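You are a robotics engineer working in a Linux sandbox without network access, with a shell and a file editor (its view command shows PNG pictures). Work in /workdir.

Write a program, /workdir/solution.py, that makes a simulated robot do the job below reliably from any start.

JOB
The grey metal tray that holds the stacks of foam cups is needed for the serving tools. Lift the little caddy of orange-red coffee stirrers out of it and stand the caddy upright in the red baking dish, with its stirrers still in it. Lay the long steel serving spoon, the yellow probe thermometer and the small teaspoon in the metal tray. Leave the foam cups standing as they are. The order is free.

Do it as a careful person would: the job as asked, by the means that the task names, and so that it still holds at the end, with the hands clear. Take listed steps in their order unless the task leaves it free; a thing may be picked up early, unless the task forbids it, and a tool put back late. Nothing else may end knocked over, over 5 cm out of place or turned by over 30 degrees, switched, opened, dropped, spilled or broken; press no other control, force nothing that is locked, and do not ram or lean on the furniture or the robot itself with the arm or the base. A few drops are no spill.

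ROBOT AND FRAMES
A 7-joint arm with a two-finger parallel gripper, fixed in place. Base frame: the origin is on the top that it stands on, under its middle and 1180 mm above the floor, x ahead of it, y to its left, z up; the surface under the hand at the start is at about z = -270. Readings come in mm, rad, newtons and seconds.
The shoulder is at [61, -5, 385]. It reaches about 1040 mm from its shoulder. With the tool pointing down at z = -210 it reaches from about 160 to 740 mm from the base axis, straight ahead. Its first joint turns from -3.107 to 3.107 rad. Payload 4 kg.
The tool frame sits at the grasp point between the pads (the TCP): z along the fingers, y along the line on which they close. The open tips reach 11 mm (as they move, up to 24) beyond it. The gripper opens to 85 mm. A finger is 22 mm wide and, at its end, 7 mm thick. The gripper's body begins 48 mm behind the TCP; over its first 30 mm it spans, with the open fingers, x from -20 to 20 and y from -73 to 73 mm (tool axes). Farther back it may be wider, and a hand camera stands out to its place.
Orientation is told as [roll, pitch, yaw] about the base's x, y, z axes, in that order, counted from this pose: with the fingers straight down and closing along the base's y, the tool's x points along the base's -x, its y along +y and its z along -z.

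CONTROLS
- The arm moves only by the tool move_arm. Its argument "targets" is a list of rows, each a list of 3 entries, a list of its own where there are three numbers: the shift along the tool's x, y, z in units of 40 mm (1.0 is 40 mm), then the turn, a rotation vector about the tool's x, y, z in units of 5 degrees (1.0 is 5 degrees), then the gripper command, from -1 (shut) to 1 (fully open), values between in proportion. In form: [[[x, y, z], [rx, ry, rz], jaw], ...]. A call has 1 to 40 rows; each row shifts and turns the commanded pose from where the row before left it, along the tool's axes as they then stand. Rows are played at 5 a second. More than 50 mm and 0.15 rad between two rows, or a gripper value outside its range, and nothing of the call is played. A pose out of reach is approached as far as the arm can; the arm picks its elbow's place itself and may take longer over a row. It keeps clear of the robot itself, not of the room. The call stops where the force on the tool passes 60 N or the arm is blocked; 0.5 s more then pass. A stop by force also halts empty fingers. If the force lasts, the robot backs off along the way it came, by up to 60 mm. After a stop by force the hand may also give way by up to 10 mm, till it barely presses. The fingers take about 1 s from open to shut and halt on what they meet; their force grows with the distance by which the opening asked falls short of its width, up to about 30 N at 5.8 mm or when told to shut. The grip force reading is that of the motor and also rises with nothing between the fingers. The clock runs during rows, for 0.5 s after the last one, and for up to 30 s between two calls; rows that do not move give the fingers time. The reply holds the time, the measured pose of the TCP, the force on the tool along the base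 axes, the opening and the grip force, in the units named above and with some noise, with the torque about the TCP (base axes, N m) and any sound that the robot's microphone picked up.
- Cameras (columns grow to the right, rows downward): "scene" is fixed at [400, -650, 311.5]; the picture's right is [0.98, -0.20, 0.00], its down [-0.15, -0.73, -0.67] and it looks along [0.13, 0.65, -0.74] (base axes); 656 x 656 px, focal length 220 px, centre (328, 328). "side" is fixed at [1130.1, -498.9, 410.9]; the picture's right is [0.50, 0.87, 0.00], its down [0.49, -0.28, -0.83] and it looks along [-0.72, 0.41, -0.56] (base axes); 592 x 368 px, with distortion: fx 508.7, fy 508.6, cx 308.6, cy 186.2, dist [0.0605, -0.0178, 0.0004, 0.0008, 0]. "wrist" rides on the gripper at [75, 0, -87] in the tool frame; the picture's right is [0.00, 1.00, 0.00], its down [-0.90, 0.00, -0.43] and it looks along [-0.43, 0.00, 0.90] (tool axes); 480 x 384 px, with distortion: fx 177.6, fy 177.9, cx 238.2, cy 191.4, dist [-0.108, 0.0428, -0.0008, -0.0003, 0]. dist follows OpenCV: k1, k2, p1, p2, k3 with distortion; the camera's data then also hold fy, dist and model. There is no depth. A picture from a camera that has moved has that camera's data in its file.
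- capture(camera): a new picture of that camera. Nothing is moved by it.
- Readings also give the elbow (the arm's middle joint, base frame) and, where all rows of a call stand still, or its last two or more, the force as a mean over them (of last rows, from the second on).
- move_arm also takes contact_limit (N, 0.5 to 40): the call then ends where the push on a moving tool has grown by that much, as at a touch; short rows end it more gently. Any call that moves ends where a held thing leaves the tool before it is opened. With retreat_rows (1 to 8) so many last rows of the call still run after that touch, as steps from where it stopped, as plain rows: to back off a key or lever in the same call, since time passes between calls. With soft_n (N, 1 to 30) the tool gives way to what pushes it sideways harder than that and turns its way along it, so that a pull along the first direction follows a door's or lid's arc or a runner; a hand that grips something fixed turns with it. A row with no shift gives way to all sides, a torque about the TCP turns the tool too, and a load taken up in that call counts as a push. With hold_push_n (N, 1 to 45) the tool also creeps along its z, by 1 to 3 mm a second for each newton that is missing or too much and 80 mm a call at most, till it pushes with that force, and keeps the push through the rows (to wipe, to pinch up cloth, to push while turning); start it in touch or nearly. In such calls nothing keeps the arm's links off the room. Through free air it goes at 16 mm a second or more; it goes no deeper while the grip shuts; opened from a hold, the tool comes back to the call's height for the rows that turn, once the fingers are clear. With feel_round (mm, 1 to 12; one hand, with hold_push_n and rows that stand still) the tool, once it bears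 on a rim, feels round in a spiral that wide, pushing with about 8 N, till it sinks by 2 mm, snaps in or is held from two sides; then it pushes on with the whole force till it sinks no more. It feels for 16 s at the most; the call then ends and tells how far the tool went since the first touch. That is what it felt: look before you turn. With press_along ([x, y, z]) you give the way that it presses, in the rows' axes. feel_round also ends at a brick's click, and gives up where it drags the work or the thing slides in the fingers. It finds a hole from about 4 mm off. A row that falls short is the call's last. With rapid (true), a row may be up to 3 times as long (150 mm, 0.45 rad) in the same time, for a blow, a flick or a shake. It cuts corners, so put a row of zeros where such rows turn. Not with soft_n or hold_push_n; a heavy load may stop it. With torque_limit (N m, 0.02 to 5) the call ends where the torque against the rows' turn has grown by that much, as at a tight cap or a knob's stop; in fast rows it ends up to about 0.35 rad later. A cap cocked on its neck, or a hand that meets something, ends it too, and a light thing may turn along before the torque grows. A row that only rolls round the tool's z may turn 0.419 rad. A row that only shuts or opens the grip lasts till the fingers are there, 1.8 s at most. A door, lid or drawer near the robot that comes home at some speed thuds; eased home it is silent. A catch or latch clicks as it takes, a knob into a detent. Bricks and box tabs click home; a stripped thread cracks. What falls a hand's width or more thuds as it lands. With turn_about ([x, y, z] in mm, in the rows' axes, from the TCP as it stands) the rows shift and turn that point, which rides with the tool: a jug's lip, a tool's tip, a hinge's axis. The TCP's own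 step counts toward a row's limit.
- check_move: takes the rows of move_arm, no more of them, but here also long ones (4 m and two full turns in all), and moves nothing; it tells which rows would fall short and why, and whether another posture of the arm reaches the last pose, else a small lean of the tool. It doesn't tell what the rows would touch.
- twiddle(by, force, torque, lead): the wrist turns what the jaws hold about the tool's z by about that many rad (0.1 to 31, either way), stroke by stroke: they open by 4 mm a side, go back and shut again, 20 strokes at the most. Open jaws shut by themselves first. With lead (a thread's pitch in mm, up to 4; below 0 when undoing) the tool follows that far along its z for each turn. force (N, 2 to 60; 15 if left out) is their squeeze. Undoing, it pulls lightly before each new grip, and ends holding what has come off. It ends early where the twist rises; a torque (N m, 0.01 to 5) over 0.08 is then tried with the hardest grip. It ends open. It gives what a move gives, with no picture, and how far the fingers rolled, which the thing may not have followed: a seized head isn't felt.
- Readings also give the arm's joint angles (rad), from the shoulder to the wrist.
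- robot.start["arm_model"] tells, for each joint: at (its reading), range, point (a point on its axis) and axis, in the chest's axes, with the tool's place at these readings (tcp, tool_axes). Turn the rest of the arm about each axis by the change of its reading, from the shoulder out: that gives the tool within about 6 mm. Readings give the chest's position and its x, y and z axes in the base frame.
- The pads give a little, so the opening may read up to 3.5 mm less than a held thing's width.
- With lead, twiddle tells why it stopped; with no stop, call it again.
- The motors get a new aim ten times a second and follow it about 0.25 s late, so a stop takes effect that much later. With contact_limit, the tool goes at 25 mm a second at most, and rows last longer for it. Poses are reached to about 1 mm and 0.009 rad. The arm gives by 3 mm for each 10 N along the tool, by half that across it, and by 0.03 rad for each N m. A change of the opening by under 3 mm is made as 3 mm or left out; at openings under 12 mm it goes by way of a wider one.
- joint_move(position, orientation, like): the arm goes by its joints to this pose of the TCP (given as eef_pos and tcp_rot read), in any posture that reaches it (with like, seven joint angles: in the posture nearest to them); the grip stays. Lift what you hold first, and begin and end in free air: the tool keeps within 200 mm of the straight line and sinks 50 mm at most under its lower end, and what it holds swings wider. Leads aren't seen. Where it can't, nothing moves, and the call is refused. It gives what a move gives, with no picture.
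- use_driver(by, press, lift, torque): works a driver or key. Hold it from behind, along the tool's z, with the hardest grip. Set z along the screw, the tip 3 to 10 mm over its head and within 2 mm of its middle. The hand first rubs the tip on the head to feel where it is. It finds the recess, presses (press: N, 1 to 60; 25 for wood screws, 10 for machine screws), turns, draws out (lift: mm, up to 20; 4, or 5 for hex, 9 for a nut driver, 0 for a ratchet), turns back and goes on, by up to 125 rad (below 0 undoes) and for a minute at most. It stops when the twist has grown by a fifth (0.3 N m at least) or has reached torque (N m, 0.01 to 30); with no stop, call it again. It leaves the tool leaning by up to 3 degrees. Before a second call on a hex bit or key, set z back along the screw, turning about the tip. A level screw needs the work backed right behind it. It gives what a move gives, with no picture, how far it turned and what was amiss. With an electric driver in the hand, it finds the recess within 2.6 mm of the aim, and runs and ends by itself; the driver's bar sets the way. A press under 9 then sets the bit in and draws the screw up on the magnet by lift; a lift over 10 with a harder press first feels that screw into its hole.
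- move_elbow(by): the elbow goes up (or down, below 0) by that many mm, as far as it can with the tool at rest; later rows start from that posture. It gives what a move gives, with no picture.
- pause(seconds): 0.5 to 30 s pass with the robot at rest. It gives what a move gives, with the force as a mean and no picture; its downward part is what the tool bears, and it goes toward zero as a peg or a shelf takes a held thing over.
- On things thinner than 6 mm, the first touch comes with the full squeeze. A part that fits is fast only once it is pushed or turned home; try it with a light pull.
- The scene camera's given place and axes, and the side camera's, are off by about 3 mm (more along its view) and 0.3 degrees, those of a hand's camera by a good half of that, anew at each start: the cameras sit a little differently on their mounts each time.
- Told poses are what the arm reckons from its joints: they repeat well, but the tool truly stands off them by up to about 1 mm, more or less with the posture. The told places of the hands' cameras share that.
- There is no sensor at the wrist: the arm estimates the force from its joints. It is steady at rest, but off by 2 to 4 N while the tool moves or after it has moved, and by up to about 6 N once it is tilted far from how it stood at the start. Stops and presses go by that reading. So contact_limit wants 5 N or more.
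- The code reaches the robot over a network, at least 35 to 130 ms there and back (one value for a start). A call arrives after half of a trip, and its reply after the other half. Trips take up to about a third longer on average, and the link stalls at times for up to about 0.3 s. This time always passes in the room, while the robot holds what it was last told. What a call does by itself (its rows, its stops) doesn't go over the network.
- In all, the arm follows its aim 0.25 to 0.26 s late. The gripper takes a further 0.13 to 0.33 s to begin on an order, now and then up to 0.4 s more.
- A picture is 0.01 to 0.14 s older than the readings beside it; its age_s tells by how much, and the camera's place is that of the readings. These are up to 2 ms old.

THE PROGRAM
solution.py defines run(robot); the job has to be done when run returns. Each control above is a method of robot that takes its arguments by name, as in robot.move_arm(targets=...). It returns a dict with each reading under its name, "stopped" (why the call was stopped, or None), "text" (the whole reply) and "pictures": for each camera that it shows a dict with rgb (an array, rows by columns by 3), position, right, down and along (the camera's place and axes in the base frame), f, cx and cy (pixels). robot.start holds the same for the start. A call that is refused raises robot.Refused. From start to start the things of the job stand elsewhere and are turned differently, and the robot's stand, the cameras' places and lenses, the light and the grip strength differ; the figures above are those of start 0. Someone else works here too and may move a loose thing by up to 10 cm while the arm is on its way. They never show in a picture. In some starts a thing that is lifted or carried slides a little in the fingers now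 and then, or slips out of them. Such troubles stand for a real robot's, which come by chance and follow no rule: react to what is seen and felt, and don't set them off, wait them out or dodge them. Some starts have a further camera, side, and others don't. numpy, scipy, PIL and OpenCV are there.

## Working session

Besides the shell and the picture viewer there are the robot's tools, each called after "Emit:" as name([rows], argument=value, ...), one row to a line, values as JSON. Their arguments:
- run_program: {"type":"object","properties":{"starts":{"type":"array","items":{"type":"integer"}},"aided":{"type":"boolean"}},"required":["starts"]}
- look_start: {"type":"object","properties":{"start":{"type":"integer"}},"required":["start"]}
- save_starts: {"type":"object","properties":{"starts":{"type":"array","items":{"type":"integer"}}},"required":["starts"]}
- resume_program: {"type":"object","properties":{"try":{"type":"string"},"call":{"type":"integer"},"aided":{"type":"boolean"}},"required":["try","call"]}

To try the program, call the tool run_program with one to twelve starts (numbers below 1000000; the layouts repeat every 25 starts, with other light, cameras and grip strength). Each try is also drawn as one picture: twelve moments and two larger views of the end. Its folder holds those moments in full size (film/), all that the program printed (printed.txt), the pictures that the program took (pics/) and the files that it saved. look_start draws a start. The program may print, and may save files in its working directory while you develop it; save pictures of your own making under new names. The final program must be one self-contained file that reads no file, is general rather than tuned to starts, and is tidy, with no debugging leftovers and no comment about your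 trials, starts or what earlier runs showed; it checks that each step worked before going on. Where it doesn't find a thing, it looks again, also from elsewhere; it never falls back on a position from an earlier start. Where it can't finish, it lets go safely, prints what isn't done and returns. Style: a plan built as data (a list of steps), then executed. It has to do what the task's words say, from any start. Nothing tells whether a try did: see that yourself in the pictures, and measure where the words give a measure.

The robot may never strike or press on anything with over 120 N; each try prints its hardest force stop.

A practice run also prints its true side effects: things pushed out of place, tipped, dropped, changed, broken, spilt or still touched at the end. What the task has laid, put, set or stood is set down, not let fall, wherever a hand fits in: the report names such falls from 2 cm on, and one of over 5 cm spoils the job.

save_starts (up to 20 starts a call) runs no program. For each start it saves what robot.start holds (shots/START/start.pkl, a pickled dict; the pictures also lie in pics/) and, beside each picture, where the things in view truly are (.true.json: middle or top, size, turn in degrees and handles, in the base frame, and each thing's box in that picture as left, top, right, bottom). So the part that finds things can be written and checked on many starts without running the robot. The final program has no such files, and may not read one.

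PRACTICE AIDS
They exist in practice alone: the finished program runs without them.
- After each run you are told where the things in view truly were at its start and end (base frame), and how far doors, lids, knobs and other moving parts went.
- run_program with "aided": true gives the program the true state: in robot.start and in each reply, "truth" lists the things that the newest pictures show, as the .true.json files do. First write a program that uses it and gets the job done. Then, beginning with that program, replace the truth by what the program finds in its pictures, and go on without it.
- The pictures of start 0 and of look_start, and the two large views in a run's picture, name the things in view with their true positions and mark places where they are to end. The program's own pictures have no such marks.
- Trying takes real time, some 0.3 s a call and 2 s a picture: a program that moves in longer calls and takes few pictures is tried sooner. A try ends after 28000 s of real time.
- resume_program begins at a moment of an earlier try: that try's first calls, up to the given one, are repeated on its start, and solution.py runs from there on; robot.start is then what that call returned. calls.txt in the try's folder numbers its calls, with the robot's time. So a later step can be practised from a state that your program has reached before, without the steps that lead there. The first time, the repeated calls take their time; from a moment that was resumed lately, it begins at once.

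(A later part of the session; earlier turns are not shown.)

```bash
cd /workdir/dev; cat d_plan.py e_robot.py; cat harness.py
```

```text
# ---------------------------------------------------------------- planning

SHOULDER = np.array([60., 0., 385.])
UPPER_ARM, FOREARM, HAND = 421., 314.5, 309.5
POLE_TURN = 2.0   # of the first joint, where the upper arm meets the pole of the stand
COUNTER = block(0, 0, 4000, 4000, 0, bottom=-500, margin=-2)
ANY_CUPS = block(0, 0, 4000, 4000, max(top for _, _, top in CUP_STACKS), margin=20)


def bearing(points):
    return np.arctan2(points[..., 1] - SHOULDER[1], points[..., 0] - SHOULDER[0])


def untwisted(poses, twist=0.):
    """The same poses, with headings counted so that the wrist's twist is nearest to the given one."""
    poses = np.array(poses, float)
    poses[..., 3] = bearing(poses) + twist + wrap(poses[..., 3] - bearing(poses) - twist)
    return poses


def hand_at(place, height, inner):
    """Poses given in the frame of a thing, as they lie with the thing at a place and height."""
    x, y, heading = np.moveaxis(compose(place, inner[..., [0, 1, 3]]), -1, 0)
    parts = np.broadcast_arrays(x, y, height + inner[..., 2], heading, inner[..., 4], inner[..., 5])
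    return untwisted(np.stack(parts, -1))


def between(start, end, step, turn):
    count = max(np.linalg.norm((end - start)[:3]) / step, np.linalg.norm((end - start)[3:]) / turn, 1)
    return np.linspace(start, end, int(np.ceil(count)) + 1)


def posture(poses):
    """With the elbow up and the fingers in the plane of the arm: how far each pose lies inside the arm's
    reach, its joint angles, and balls that fill the forearm."""
    axes = tool_axes(poses)
    along = axes[..., 2]
    wrist = poses[:, :3] - HAND * along
    span = np.linalg.norm(wrist - SHOULDER, axis=1)
    way = (wrist - SHOULDER) / span[:, None]
    apart = np.maximum(np.linalg.norm(np.cross(way, along), axis=1), 1e-9)
    normal = np.cross(way, along) / apart[:, None]
    rise = np.arccos(np.clip((UPPER_ARM ** 2 + span ** 2 - FOREARM ** 2) / (2 * UPPER_ARM * span), -1, 1))[:, None]
    upper = way * np.cos(rise) + np.cross(way, normal) * np.sin(rise)
    elbow = SHOULDER + UPPER_ARM * upper

    def angle(start, end, about):
        return np.arctan2((np.cross(start, end) * about).sum(1), (start * end).sum(1))

    facing = bearing(wrist)
    left = np.column_stack([unit(facing + np.pi / 2), 0 * facing])
    turn = facing + wrap(2 * (bearing(elbow) - facing)) / 2
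    hinge = np.column_stack([unit(turn + np.pi / 2), 0 * turn])
    bend, twist = angle(wrist - elbow, along, normal), poses[:, 3] - facing
    twist += wrap(angle(-axes[..., 1], normal, along) - twist)
    joints = np.column_stack([turn, angle(UP[:3], upper, hinge), angle(normal, hinge, upper),
                              angle(upper, wrist - elbow, normal), 0 * turn, bend, twist])
    slack = np.min([727 - span, span - 255, 300 * (apart - 0.08), 100 * (1.2 - np.abs(angle(left, normal, way))),
                    200 * (1.95 - np.abs(bend)), 100 * (2.8 - np.abs(twist)),
                    200 * (2.3 - np.abs(facing)), 200 * (POLE_TURN - turn)], 0)
    centres = np.linspace(wrist, elbow, 7, axis=1)
    return slack, joints, np.concatenate([centres, np.full(centres.shape[:2] + (1,), 52.)], -1)


def room(scene, poses, balls, blocks):
    """The room that the forearm and the balls on the tool have at each pose."""
    return gap(np.concatenate([carried(poses, balls), posture(poses)[2]], 1), blocks, scene.level)


def room_above(scene, poses, balls, blocks):
    """The least room on the way straight down to each pose: the blocks count as reaching that much lower."""
    return room(scene, poses, balls, blocks - [0, 0, 0, 0, 0, 0, 70, 0, 0])


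def hazards(scene, *without):
    return np.vstack([scene.obstacles(*without), COUNTER if TRAY in scene.places else ANY_CUPS])


def strain(margin, wanted):
    """A cost that is nil for a margin as wide as wanted, and infinite for none."""
    return np.where(margin < 0, np.inf, np.maximum(wanted - margin, 0) ** 2 / wanted)


def effort(poses):
    slack, joints, _ = posture(poses)
    return strain(slack, 30) + 2 * joints[:, 6] ** 2 + 6 * joints[:, 2] ** 2


def tip_drop(poses, opening):
    """How far the lowest corner of the fingertips lies under the TCP."""
    return np.abs(tool_axes(poses)[..., 2, :]) @ [11, opening / 2 + 7, tip_reach(opening)]


def tips_at(poses, opening, width):
    """Poses moved so that the fingertips, not the TCP, stand at the given spots while they shut."""
    poses = poses.copy()
    poses[:, :2] -= tool_axes(poses)[:, :2, 2] * (tip_reach(width) - 6)
    poses[:, 2] += np.maximum(tip_drop(poses, opening), tip_drop(poses, width))
    return poses


@dataclass(frozen=True)
class Hold:
    thing: Thing
    grip: Grip
    inner: np.ndarray   # the hand's pose in the thing's frame

    @property
    def balls(self):
        """The hand and the thing, in the tool's frame."""
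        centres = (self.thing.balls[:, :3] - self.inner[:3]) @ tool_axes(self.inner)
        return np.vstack([hand_balls(self.grip.width), np.column_stack([centres, self.thing.balls[:, 3]])])

    @property
    def release(self):
        return min(self.grip.width + 14, FULL_OPEN)

    def place(self, pose):
        """Where the thing is when the hand is at a pose."""
        yaw = pose[3] - self.inner[3]
        return np.r_[pose[:2] - turned(self.inner[:2], yaw), wrap(yaw)]


def holds_of(scene, thing, place):
    """The ways to take a thing that lies at a place, with their costs, the best first."""
    found = []
    others, own = scene.obstacles(thing), np.vstack([blocks_at(place, thing.blocks), COUNTER])
    for rank, grip in enumerate(thing.grips):
        leans = np.arange(-grip.lean, grip.lean + 0.01, 0.1)
        rolls = np.unique(np.linspace(-grip.roll, grip.roll, 7))
        spot, flip, lean, roll = combos(range(len(grip.at)), (0, 1), leans, rolls).T
        inner = tips_at(np.column_stack([np.take(grip.at, spot.astype(int)), 0 * spot, 0 * spot + grip.tips,
                                         grip.across + np.pi * flip, lean, roll]), grip.opening, grip.width)
        poses = hand_at(place, scene.foot(thing), inner)
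        costs = (effort(poses) + effort(poses + 70 * UP) + 60 * rank + 5 * spot + 8 * flip
                 + np.where(lean > 0, 40, 120) * lean ** 2 + 900 * roll ** 2)
        usable = np.isfinite(costs)
        if usable.any():
            inner, poses, costs, balls = inner[usable], poses[usable], costs[usable], hand_balls(grip.opening)
            free = room_above(scene, poses, balls, others)
            costs += 3 * strain(free, 15) + strain(room(scene, poses, balls, own), 1)
            found += [(cost, Hold(thing, grip, pose)) for cost, pose in zip(costs, inner) if np.isfinite(cost)]
    return sorted(found, key=lambda item: item[0])


def goals_in(scene, thing, container):
    """The places where a thing has room on a container's floor, and their costs."""
    half_x, half_y, floor = container.floor
    if thing in UTENSILS:
        yaws = np.radians([side + turn for side in (-90, 90) for turn in (-40, -18, -12, -6, 0, 6, 12, 18, 40)])
        spots = combos(np.arange(-100, 101, 8), np.arange(-40, 141, 6), yaws)
        costs = 0.2 * thing.radius * np.abs(np.cos(spots[:, 2])) - 0.08 * np.abs(spots[:, 0])
    else:
        spots = combos((-30, -15, 0, 15, 30), (-10, 0, 10), np.radians(np.arange(0, 360, 15)))
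        costs = 0.3 * np.abs(spots[:, 0]) + 0.8 * np.abs(spots[:, 1]) + 5 * np.abs(np.sin(spots[:, 2]))
    inside = (np.abs(placed(spots, thing.balls)[..., :2]) < (half_x, half_y)).all((1, 2))
    places, costs = compose(scene.places[container], spots[inside]), costs[inside]
    free = gap(placed(places, thing.balls, scene.level + floor), scene.obstacles(thing), scene.level)
    costs = costs + 4 * strain(free, 22)
    return places[np.isfinite(costs)], costs[np.isfinite(costs)]


def plan_transfer(scene, holds, container):
    """Of the holds and of all places in the container, the best pair: the hold and the pose to let go at."""
    if not holds:
        return None
    thing = holds[0][1].thing
    places, place_costs = goals_in(scene, thing, container)
    best, tried = (np.inf, None), set()
    for hold_cost, hold in holds:
        kind = (hold.grip, *np.round(hold.inner[3:5], 2))
        if kind in tried or not len(places) or hold_cost + place_costs.min() >= best[0]:
            continue
        tried.add(kind)
        level_hand = hold.inner * [1, 0, 1, 1, 1, 0] if hold.inner[5] else hold.inner
        poses = hand_at(places, scene.level + container.floor[2], level_hand)
        swing = np.abs(poses[:, 3] - hand_at(scene.places[thing], 0, hold.inner)[3])
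        costs = hold_cost + place_costs + effort(poses) + effort(poses + 70 * UP) + 4 * swing
        for batch in np.array_split(np.argsort(costs), len(costs) // 100 + 1):
            if costs[batch[0]] >= best[0]:
                break
            free = room_above(scene, poses[batch], hand_balls(hold.release), scene.obstacles(thing))
            totals = costs[batch] + 3 * strain(free, 20)
            if totals.min() < best[0]:
                best = (totals.min(), (hold, poses[batch[totals.argmin()]]))
    return best[1]


def plan_pull(scene, thing):
    """How to draw a far thing nearer with the shut fingertips: the pose behind it and the pose at the end."""
    place, grip = scene.places[thing], thing.grips[0]
    spot = compose(place, (grip.at[-1], 0, 0))
    across = place[2] + np.copysign(np.pi / 2, np.sin(bearing(spot) - place[2]))
    turn, lean, beyond, way = combos(np.arange(-0.6, 0.61, 0.15), np.arange(0.2, 1.11, 0.1),
                                     grip.width / 2 + np.arange(16, 70, 6), (-0.4, 0, 0.4)).T
    hooks = untwisted(tips_at(np.column_stack([spot[:2] + beyond[:, None] * unit(across), 0 * lean + scene.level + 3,
                                               across + turn, lean, 0 * lean]), 0, 0))
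    shifts = np.column_stack([-unit(across + way), np.zeros((len(way), 4))])
    ends = hooks + shifts * (beyond - grip.width / 2 + 60)[:, None]
    moved = place + shifts[:, :3] * 80
    balls, others = hand_balls(0), scene.obstacles(thing)
    own = blocks_at(place, thing.blocks)
    costs = (effort(hooks) + effort(hooks + 60 * UP) + 30 * (lean ** 2 + turn ** 2) + 0.1 * beyond
             + 20 * np.abs(wrap(across + way - bearing(spot)))
             + strain(room(scene, hooks, balls, own), 5) + strain(room(scene, hooks, balls, COUNTER), 1)
             + strain(np.minimum(*[room_above(scene, poses, balls, others) for poses in (hooks, ends)]), 15)
             + strain(gap(placed(moved, thing.balls, scene.level), others, scene.level) + 25, 45))
    costs[~scene.on_counter(ends[:, :2], 10)] = np.inf
    if not np.isfinite(costs.min()):
        raise Trouble(f"the {thing.name} is out of reach")
    return hooks[costs.argmin()], ends[costs.argmin()], moved[costs.argmin()]


def plan_look(scene, start, target, height, balls, used=()):
    """A pose from which the hand's camera sees a spot from about that height, away from the used eyes."""
    turn, lean, rise = combos(np.arange(-2.4, 2.5, 0.3), np.arange(0, 0.8, 0.15), (0, 40, 90, 160, 260)).T
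    heading, high = bearing(target) + turn, height + rise
    eyes = np.column_stack([target[:2] - unit(heading) * (high * np.tan(lean - 0.08))[:, None], scene.level + high])
    poses = np.column_stack([eyes, heading, lean, 0 * lean])
    poses[:, :3] -= tool_axes(poses) @ CAMERA_AT
    poses, blocks = untwisted(poses), hazards(scene)
    sight = np.linspace(np.r_[target[:2], scene.level], eyes, 12, axis=1)
    sight = np.concatenate([sight, np.broadcast_to(np.linspace(50, 5, 12)[:, None], (len(eyes), 12, 1))], -1)
    tall = scene.obstacles()
    costs = (effort(poses) + 2 * strain(room(scene, poses, balls, blocks) - 10, 35) + 150 * lean ** 2 + 0.25 * rise
             + 4 * np.abs(poses[:, 3] - start[3])
             + np.maximum(-gap(sight, tall[tall[:, 7] > 110], scene.level), 0))
    for eye in used:
        costs += np.maximum(110 - np.linalg.norm(eyes - eye, axis=1), 0)
    return poses[costs.argmin()] if np.isfinite(costs.min()) else None


def plan_route(scene, start, goal, balls, blocks, climb):
    """Waypoints from one pose to another: up, over, straight or by a lane along the counter, and down.

    climb is the cost of each mm of height, against 1 for each mm of the way.
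    """
    ends = np.array([start, goal])
    least_room = min(room(scene, ends, balls, blocks).min(), 0) - 1
    least_slack = min(posture(ends)[0].min(), 0) - 3

    def strains(poses):
        reached = strain(posture(poses)[0] - least_slack, 1)
        return reached + strain(room(scene, poses, balls, blocks) - least_room, 30)

    @lru_cache(maxsize=None)
    def length(a, b):
        return np.linalg.norm(np.subtract(b, a) * [1, 1, 1, 60, 60, 60])

    @lru_cache(maxsize=None)
    def toll(a, b):
        return 0.1 * max(length(a, b), 1) * strains(between(np.array(a), np.array(b), 15, 0.1)).mean()

    start, goal = tuple(start), tuple(goal)
    first, last = relative(scene.counter, ends[:, :2])[:, 1]
    grid = combos(np.arange(90, COUNTER_DEPTH, 45), np.linspace(0, 1, 4), (0, 0.5, 1))
    spots = placed(scene.counter, np.column_stack([grid[:, 0], first + grid[:, 1] * (last - first), 0 * grid[:, 0]]))
    lanes = np.column_stack([spots, ends[0, 3:] + grid[:, 2:] * (ends[1] - ends[0])[3:]])
    ahead = grid[None] - grid[:, None]
    follows = (ahead[..., 0] == 0) & (ahead[..., 1] > 0) & (ahead[..., 2] >= 0)
    routes = []
    for z in np.unique(np.maximum(scene.level + np.array([60, 80, 100, 125, 160, 220, 300, 380, 450, 540]),
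                                  ends[:, 2].min())):
        over_start, over_goal = ((*pose[:2], max(z, pose[2]), *pose[3:]) for pose in (start, goal))
        exits = [tuple(over_start + np.r_[shift, 0, 0, 0, 0]) for shift in combos((0, -45, 45), (0, -45, 45))]
        leave = min(exits, key=lambda pose: toll(start, pose) + 2 * length(over_start, pose))
        fixed = climb * z + toll(start, leave) + toll(over_goal, goal) + length(start, leave) + length(over_goal, goal)
        free = np.isfinite(strains(lanes + z * UP))
        vias = [tuple(pose) for pose in lanes + z * UP]
        detours = ([[]] + [[vias[k]] for k in np.flatnonzero(free)]
                   + [[vias[j], vias[k]] for j, k in np.argwhere(follows & free & free[:, None])])
        for detour in detours:
            stops = [leave, *detour, over_goal]
            routes.append((fixed + sum(map(length, stops, stops[1:])) + 40 * len(detour), stops))
    best = (np.inf, None)
    for cost, stops in sorted(routes):
        if cost >= best[0]:
            break
        for k in (-2, 0, 1)[:len(stops) - 1]:
            cost += toll(stops[k], stops[k + 1]) if cost < best[0] else 0
        if cost < best[0]:
            best = (cost, stops + [goal])
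    if best[1] is None:
        raise NoWay("there is no clear way for the hand")
    return np.array(best[1])


# ---------------------------------------------------------------- the robot

class Arm:
    """The robot's controls in terms of poses."""

    def __init__(self, robot):
        self.robot, self.reading = robot, robot.start
        self.asked = FULL_OPEN      # the opening that the fingers are told to have
        self.open_air = -np.inf     # the height from which nothing stands near the hand

    @property
    def opening(self):
        return float(self.reading["opening"])

    @property
    def pose(self):
        axes = Rotation.from_euler("xyz", self.reading["tcp_rot"]).as_matrix() * [-1, -1, 1]
        angles = Rotation.from_matrix(axes).as_euler("ZYX") * [1, -1, 1]
        joints = self.reading["joint angles"]
        return untwisted(np.r_[self.reading["eef_pos"], angles], joints[4] + joints[6])

    def row(self, shift=(0., 0., 0.), turn=(0., 0., 0.)):
        return [[float(mm) / 40 for mm in shift], [float(np.degrees(rad)) / 5 for rad in turn],
                2 * self.asked / FULL_OPEN - 1]

    def rows(self, start, end, step):
        poses = between(start, end, step, min(0.003 * step + 0.02, 0.13))
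        axes = tool_axes(poses)
        shifts = np.einsum("nji,nj->ni", axes[:-1], np.diff(poses[:, :3], axis=0))
        turns = Rotation.from_matrix(axes[:-1].transpose(0, 2, 1) @ axes[1:]).as_rotvec()
        return [self.row(shift, turn) for shift, turn in zip(shifts, turns)]

    def play(self, rows, **limits):
        """Play rows; returns why they were stopped, if they were."""
        for first in range(0, len(rows), 40):
            self.reading = self.robot.move_arm(targets=rows[first:first + 40], **limits)
            if self.reading["stopped"]:
                return self.reading["stopped"]
        return None

    def move(self, pose, step, **limits):
        """Go straight to a pose, by so many mm a row."""
        return self.play(self.rows(self.pose, pose, step) + [self.row()], **limits)

    def is_at(self, pose, within=5.):
        miss = self.pose - pose
        return np.linalg.norm(miss[:3]) < within and np.abs(wrap(miss[3:])).max() < within / 100

    def follow(self, pose, step):
        """Go straight to a pose, and see that the hand is there."""
        for _ in range(2):
            stopped = self.move(pose, step)
            if stopped or self.is_at(pose, 2.5):
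                break
        if stopped or not self.is_at(pose):
            raise Trouble(stopped or "the arm fell short of a pose")

    def hop(self, pose):
        """Go to a pose close by through the joints, which keeps the arm in its planned posture.

        From another posture that would swing the hand about, so low down it then goes straight instead.
        """
        joints = posture(pose[None])[1][0]
        if pose[2] < self.open_air and np.abs(joints - self.reading["joint angles"]).max() > 1:
            return self.move(pose, 20)
        angles = Rotation.from_matrix(tool_axes(pose) * [-1, 1, -1]).as_euler("xyz")
        try:
            self.reading = self.robot.joint_move(position=pose[:3].tolist(), orientation=angles.tolist(),
                                                 like=joints.tolist())
        except self.robot.Refused:
            return self.move(pose, 20)
        return self.reading["stopped"]

    def travel(self, path):
        """Go through waypoints in free air."""
        for goal in path:
            for pose in [] if self.is_at(goal, 2) else between(self.pose, goal, 120, 0.55)[1:]:
                stopped = self.hop(pose)
                if stopped:
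                    raise Trouble(stopped)
        if not self.is_at(path[-1], 2.5):
            self.follow(path[-1], 10)

    def feel_down(self, pose, expected):
        """Go gently down to a pose till the hand touches. A touch above the expected height is tried twice."""
        touched = self.move(pose, 4, contact_limit=6)
        for _ in range(3):
            height = self.pose[2]
            if not touched or height < expected:
                break
            touched = self.move(pose, 2, contact_limit=6)
            if height - self.pose[2] < 3:
                break
        return bool(touched)

    def set_opening(self, opening):
        self.asked = opening
        self.play([self.row()] * 3)

    def look(self, camera, balls):
        """A new picture, without what the balls on the tool hide."""
        return View(self.robot.capture(camera=camera)["pictures"][camera], carried(self.pose[None], balls)[0])


# ======================= DEV HARNESS =======================
import pickle, time, traceback
CRUTCH = __CRUTCH__
_N = {'stirrer caddy': CADDY, 'galvanised cup tray': TRAY, 'dish': DISH, 'serving spoon': SERVING_SPOON,
      'probe thermometer': THERMOMETER, 'teaspoon': TEASPOON}
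_T, _TZ, _REC, _EV, _ST = {}, {}, [], [], {'n': 0, 't': 0}
def _truth(r):
    t = r.get('truth')
    if isinstance(t, dict): t = t.get('things', [])
    for x in t or []:
        if x['name'] in _N:
            c = x.get('centre', x.get('top'))
            _T[_N[x['name']]] = np.array([c[0], c[1], np.radians(x['yaw'])]); _TZ[_N[x['name']]] = (c[2], x.get('tilt', 0))
def _err(th, p):
    if th not in _T: return None
    t = _T[th]; m = np.pi if th is DISH else 2 * np.pi
    return np.r_[relative(t, p[:2]), np.degrees((p[2] - t[2] + m / 2) % m - m / 2)]
def _f(v, n=0): return 'None' if v is None else '(' + ' '.join('%.*f' % (n, x) for x in v) + ')'
def _p(p): return _f(p[:3]) + _f(p[3:], 2)
def _log(*a): _LOG.append('[%d %.0fs] ' % (_ST['n'], _ST['t']) + ' '.join(map(str, a)))
_LOG = []
_print = print
def print(*a): _log('PRINT', *a); _print('[%d]' % _ST['n'], *a)
class _R:
    def __init__(s, r): s.r = r; s.start = r.start; s.Refused = r.Refused; _truth(r.start)
    def _do(s, tag, o):
        _ST['n'] += 1; _ST['t'] = o['t']; _truth(o)
        a = _J[0].arm; old = a.reading; a.reading = o
        _log(tag, _p(a.pose), 'w', o['opening'], 'F', _f(o['contact_force']), 'q', _f(o['joint angles'], 1), o['stopped'] or '', '|' + o['text'][o['text'].find('sound'):][:80] if 'sound' in o['text'] else '')
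        a.reading = old
        return o
    def move_arm(s, **k): return s._do('move %d %s' % (len(k['targets']), k.get('contact_limit', '')), s.r.move_arm(**k))
    def joint_move(s, **k):
        q = np.array(_J[0].arm.reading['joint angles'])
        try: o = s.r.joint_move(**k)
        except s.Refused as e: _log('REFUSED', _f(k['position']), _f(k['like'], 1), str(e)[:150]); raise
        d = np.abs(np.array(o['joint angles']) - q).max(); off = np.abs(np.array(o['joint angles']) - k['like']).max()
        return s._do('hop %.2f%s%s' % (d, ' BIG' if d > 1 else '', ' OFF' if off > .3 else ''), o)
    def capture(s, **k):
        o = s.r.capture(**k); _ST['n'] += 1; _truth(o); return o
_J = []
_look = Arm.look
def look(self, camera, balls):
    v = _look(self, camera, balls); v.n = _ST['n']; h = _J[0].hold
    _REC.append(dict(n=v.n, cam=camera, pose=self.pose, opening=self.opening, truth={t.name: p for t, p in _T.items()}, tz={t.name: p for t, p in _TZ.items()},
                     balls=balls, hold=h and (h.thing.name, h.inner)))
    return v
Arm.look = look
def _snap(sc): return dict(level=sc.level, counter=sc.counter, places={t.name: p for t, p in sc.places.items()})
_find, _fit = Scene.find, Scene.fit
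def _wrap(name):
    f = getattr(Scene, name)
    def g(self, thing, views, *more):
        _EV.append(dict(op='confirm' if name == 'still_there' else name, thing=thing.name, views=[v.n for v in views], **_snap(self)))
        before = self.places.get(thing); t0 = time.process_time(); _ST['best'] = None
        r = f(self, thing, views, *more)
        best = _ST['best'] if name == 'still_there' or thing not in self.places else (self.places[thing], r); e = None if best is None else _err(thing, best[0])
        bad = ''
        if thing in _T:
            if name == 'still_there':
                d = _err(thing, before); really = np.hypot(*d[:2]) + abs(np.radians(d[2])) * thing.radius / 2
                if (not r and really < 8) or (r and really > 20): bad = 'BAD'
                if really > 20: bad += ' MOVED'
            elif e is None or r < (thing.faint if name == 'search' else thing.sure) or np.hypot(*e[:2]) > (25 if name == 'search' else 8) or abs(e[2]) > 10: bad = 'BAD'
        _log(name, thing.name, len(views), 'r %.2f' % r, 'score %.2f' % (best[1] if best else -1), 'err', _f(e, 1), 'tz', _TZ.get(thing), '%.1fs' % (time.process_time() - t0), bad)
        if 'BAD' in bad: _ST['bad'] = _ST.get('bad', 0) + 1
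        return r
    setattr(Scene, name, g)
for _n in ('search', 'update', 'still_there'): _wrap(_n)
def fit(self, *a, **k):
    r = _fit(self, *a, **k)
    if _ST.get('best') is None or r[1] > _ST['best'][1]: _ST['best'] = r
    return r
Scene.fit = fit
def _trace(cls, name, info):
    f = getattr(cls, name)
    def g(self, *a, **k):
        _ST['best'] = None
        r = f(self, *a, **k); _log(name, info(self, r, *a)); return r
    setattr(cls, name, g)
_trace(Scene, 'settle_level', lambda s, r, v: '%s level %.1f score %.2f err %s' % (r, s.level, _ST['best'][1], _f(_err(DISH, s.places[DISH]), 1)))
_trace(Scene, 'find_counter', lambda s, r, v: 'offset %.0f yaw %.1f' % (s.counter[:2] @ unit(s.counter[2]), np.degrees(s.counter[2])))
_trace(Scene, 'find_joints', lambda s, r, v: 'offset %.0f yaw %.1f' % (s.counter[:2] @ unit(s.counter[2]), np.degrees(s.counter[2])))
_trace(Scene, 'touched', lambda s, r, v: '%.1f level %.1f' % (r, s.level))
_trace(Job, 'pick_up', lambda s, r, h: '%s %s' % (h.thing.name, _p(h.inner)))
_init = Job.__init__
def init(self, robot): _J[:] = [self]; _init(self, robot)
Job.__init__ = init
_run = run
def run(robot):
    t0 = time.process_time()
    try: _run(_R(robot))
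    except Exception: _print(traceback.format_exc()[-900:])
    _print('bad', _ST.get('bad', 0), 'calls', _ST['n'], 'sim %.0f' % _ST['t'], 'cpu %.0f' % (time.process_time() - t0))
    open('log.txt', 'w').write('\n'.join(_LOG) + '\n'); pickle.dump((_REC, _EV), open('rec.pkl', 'wb'))
```

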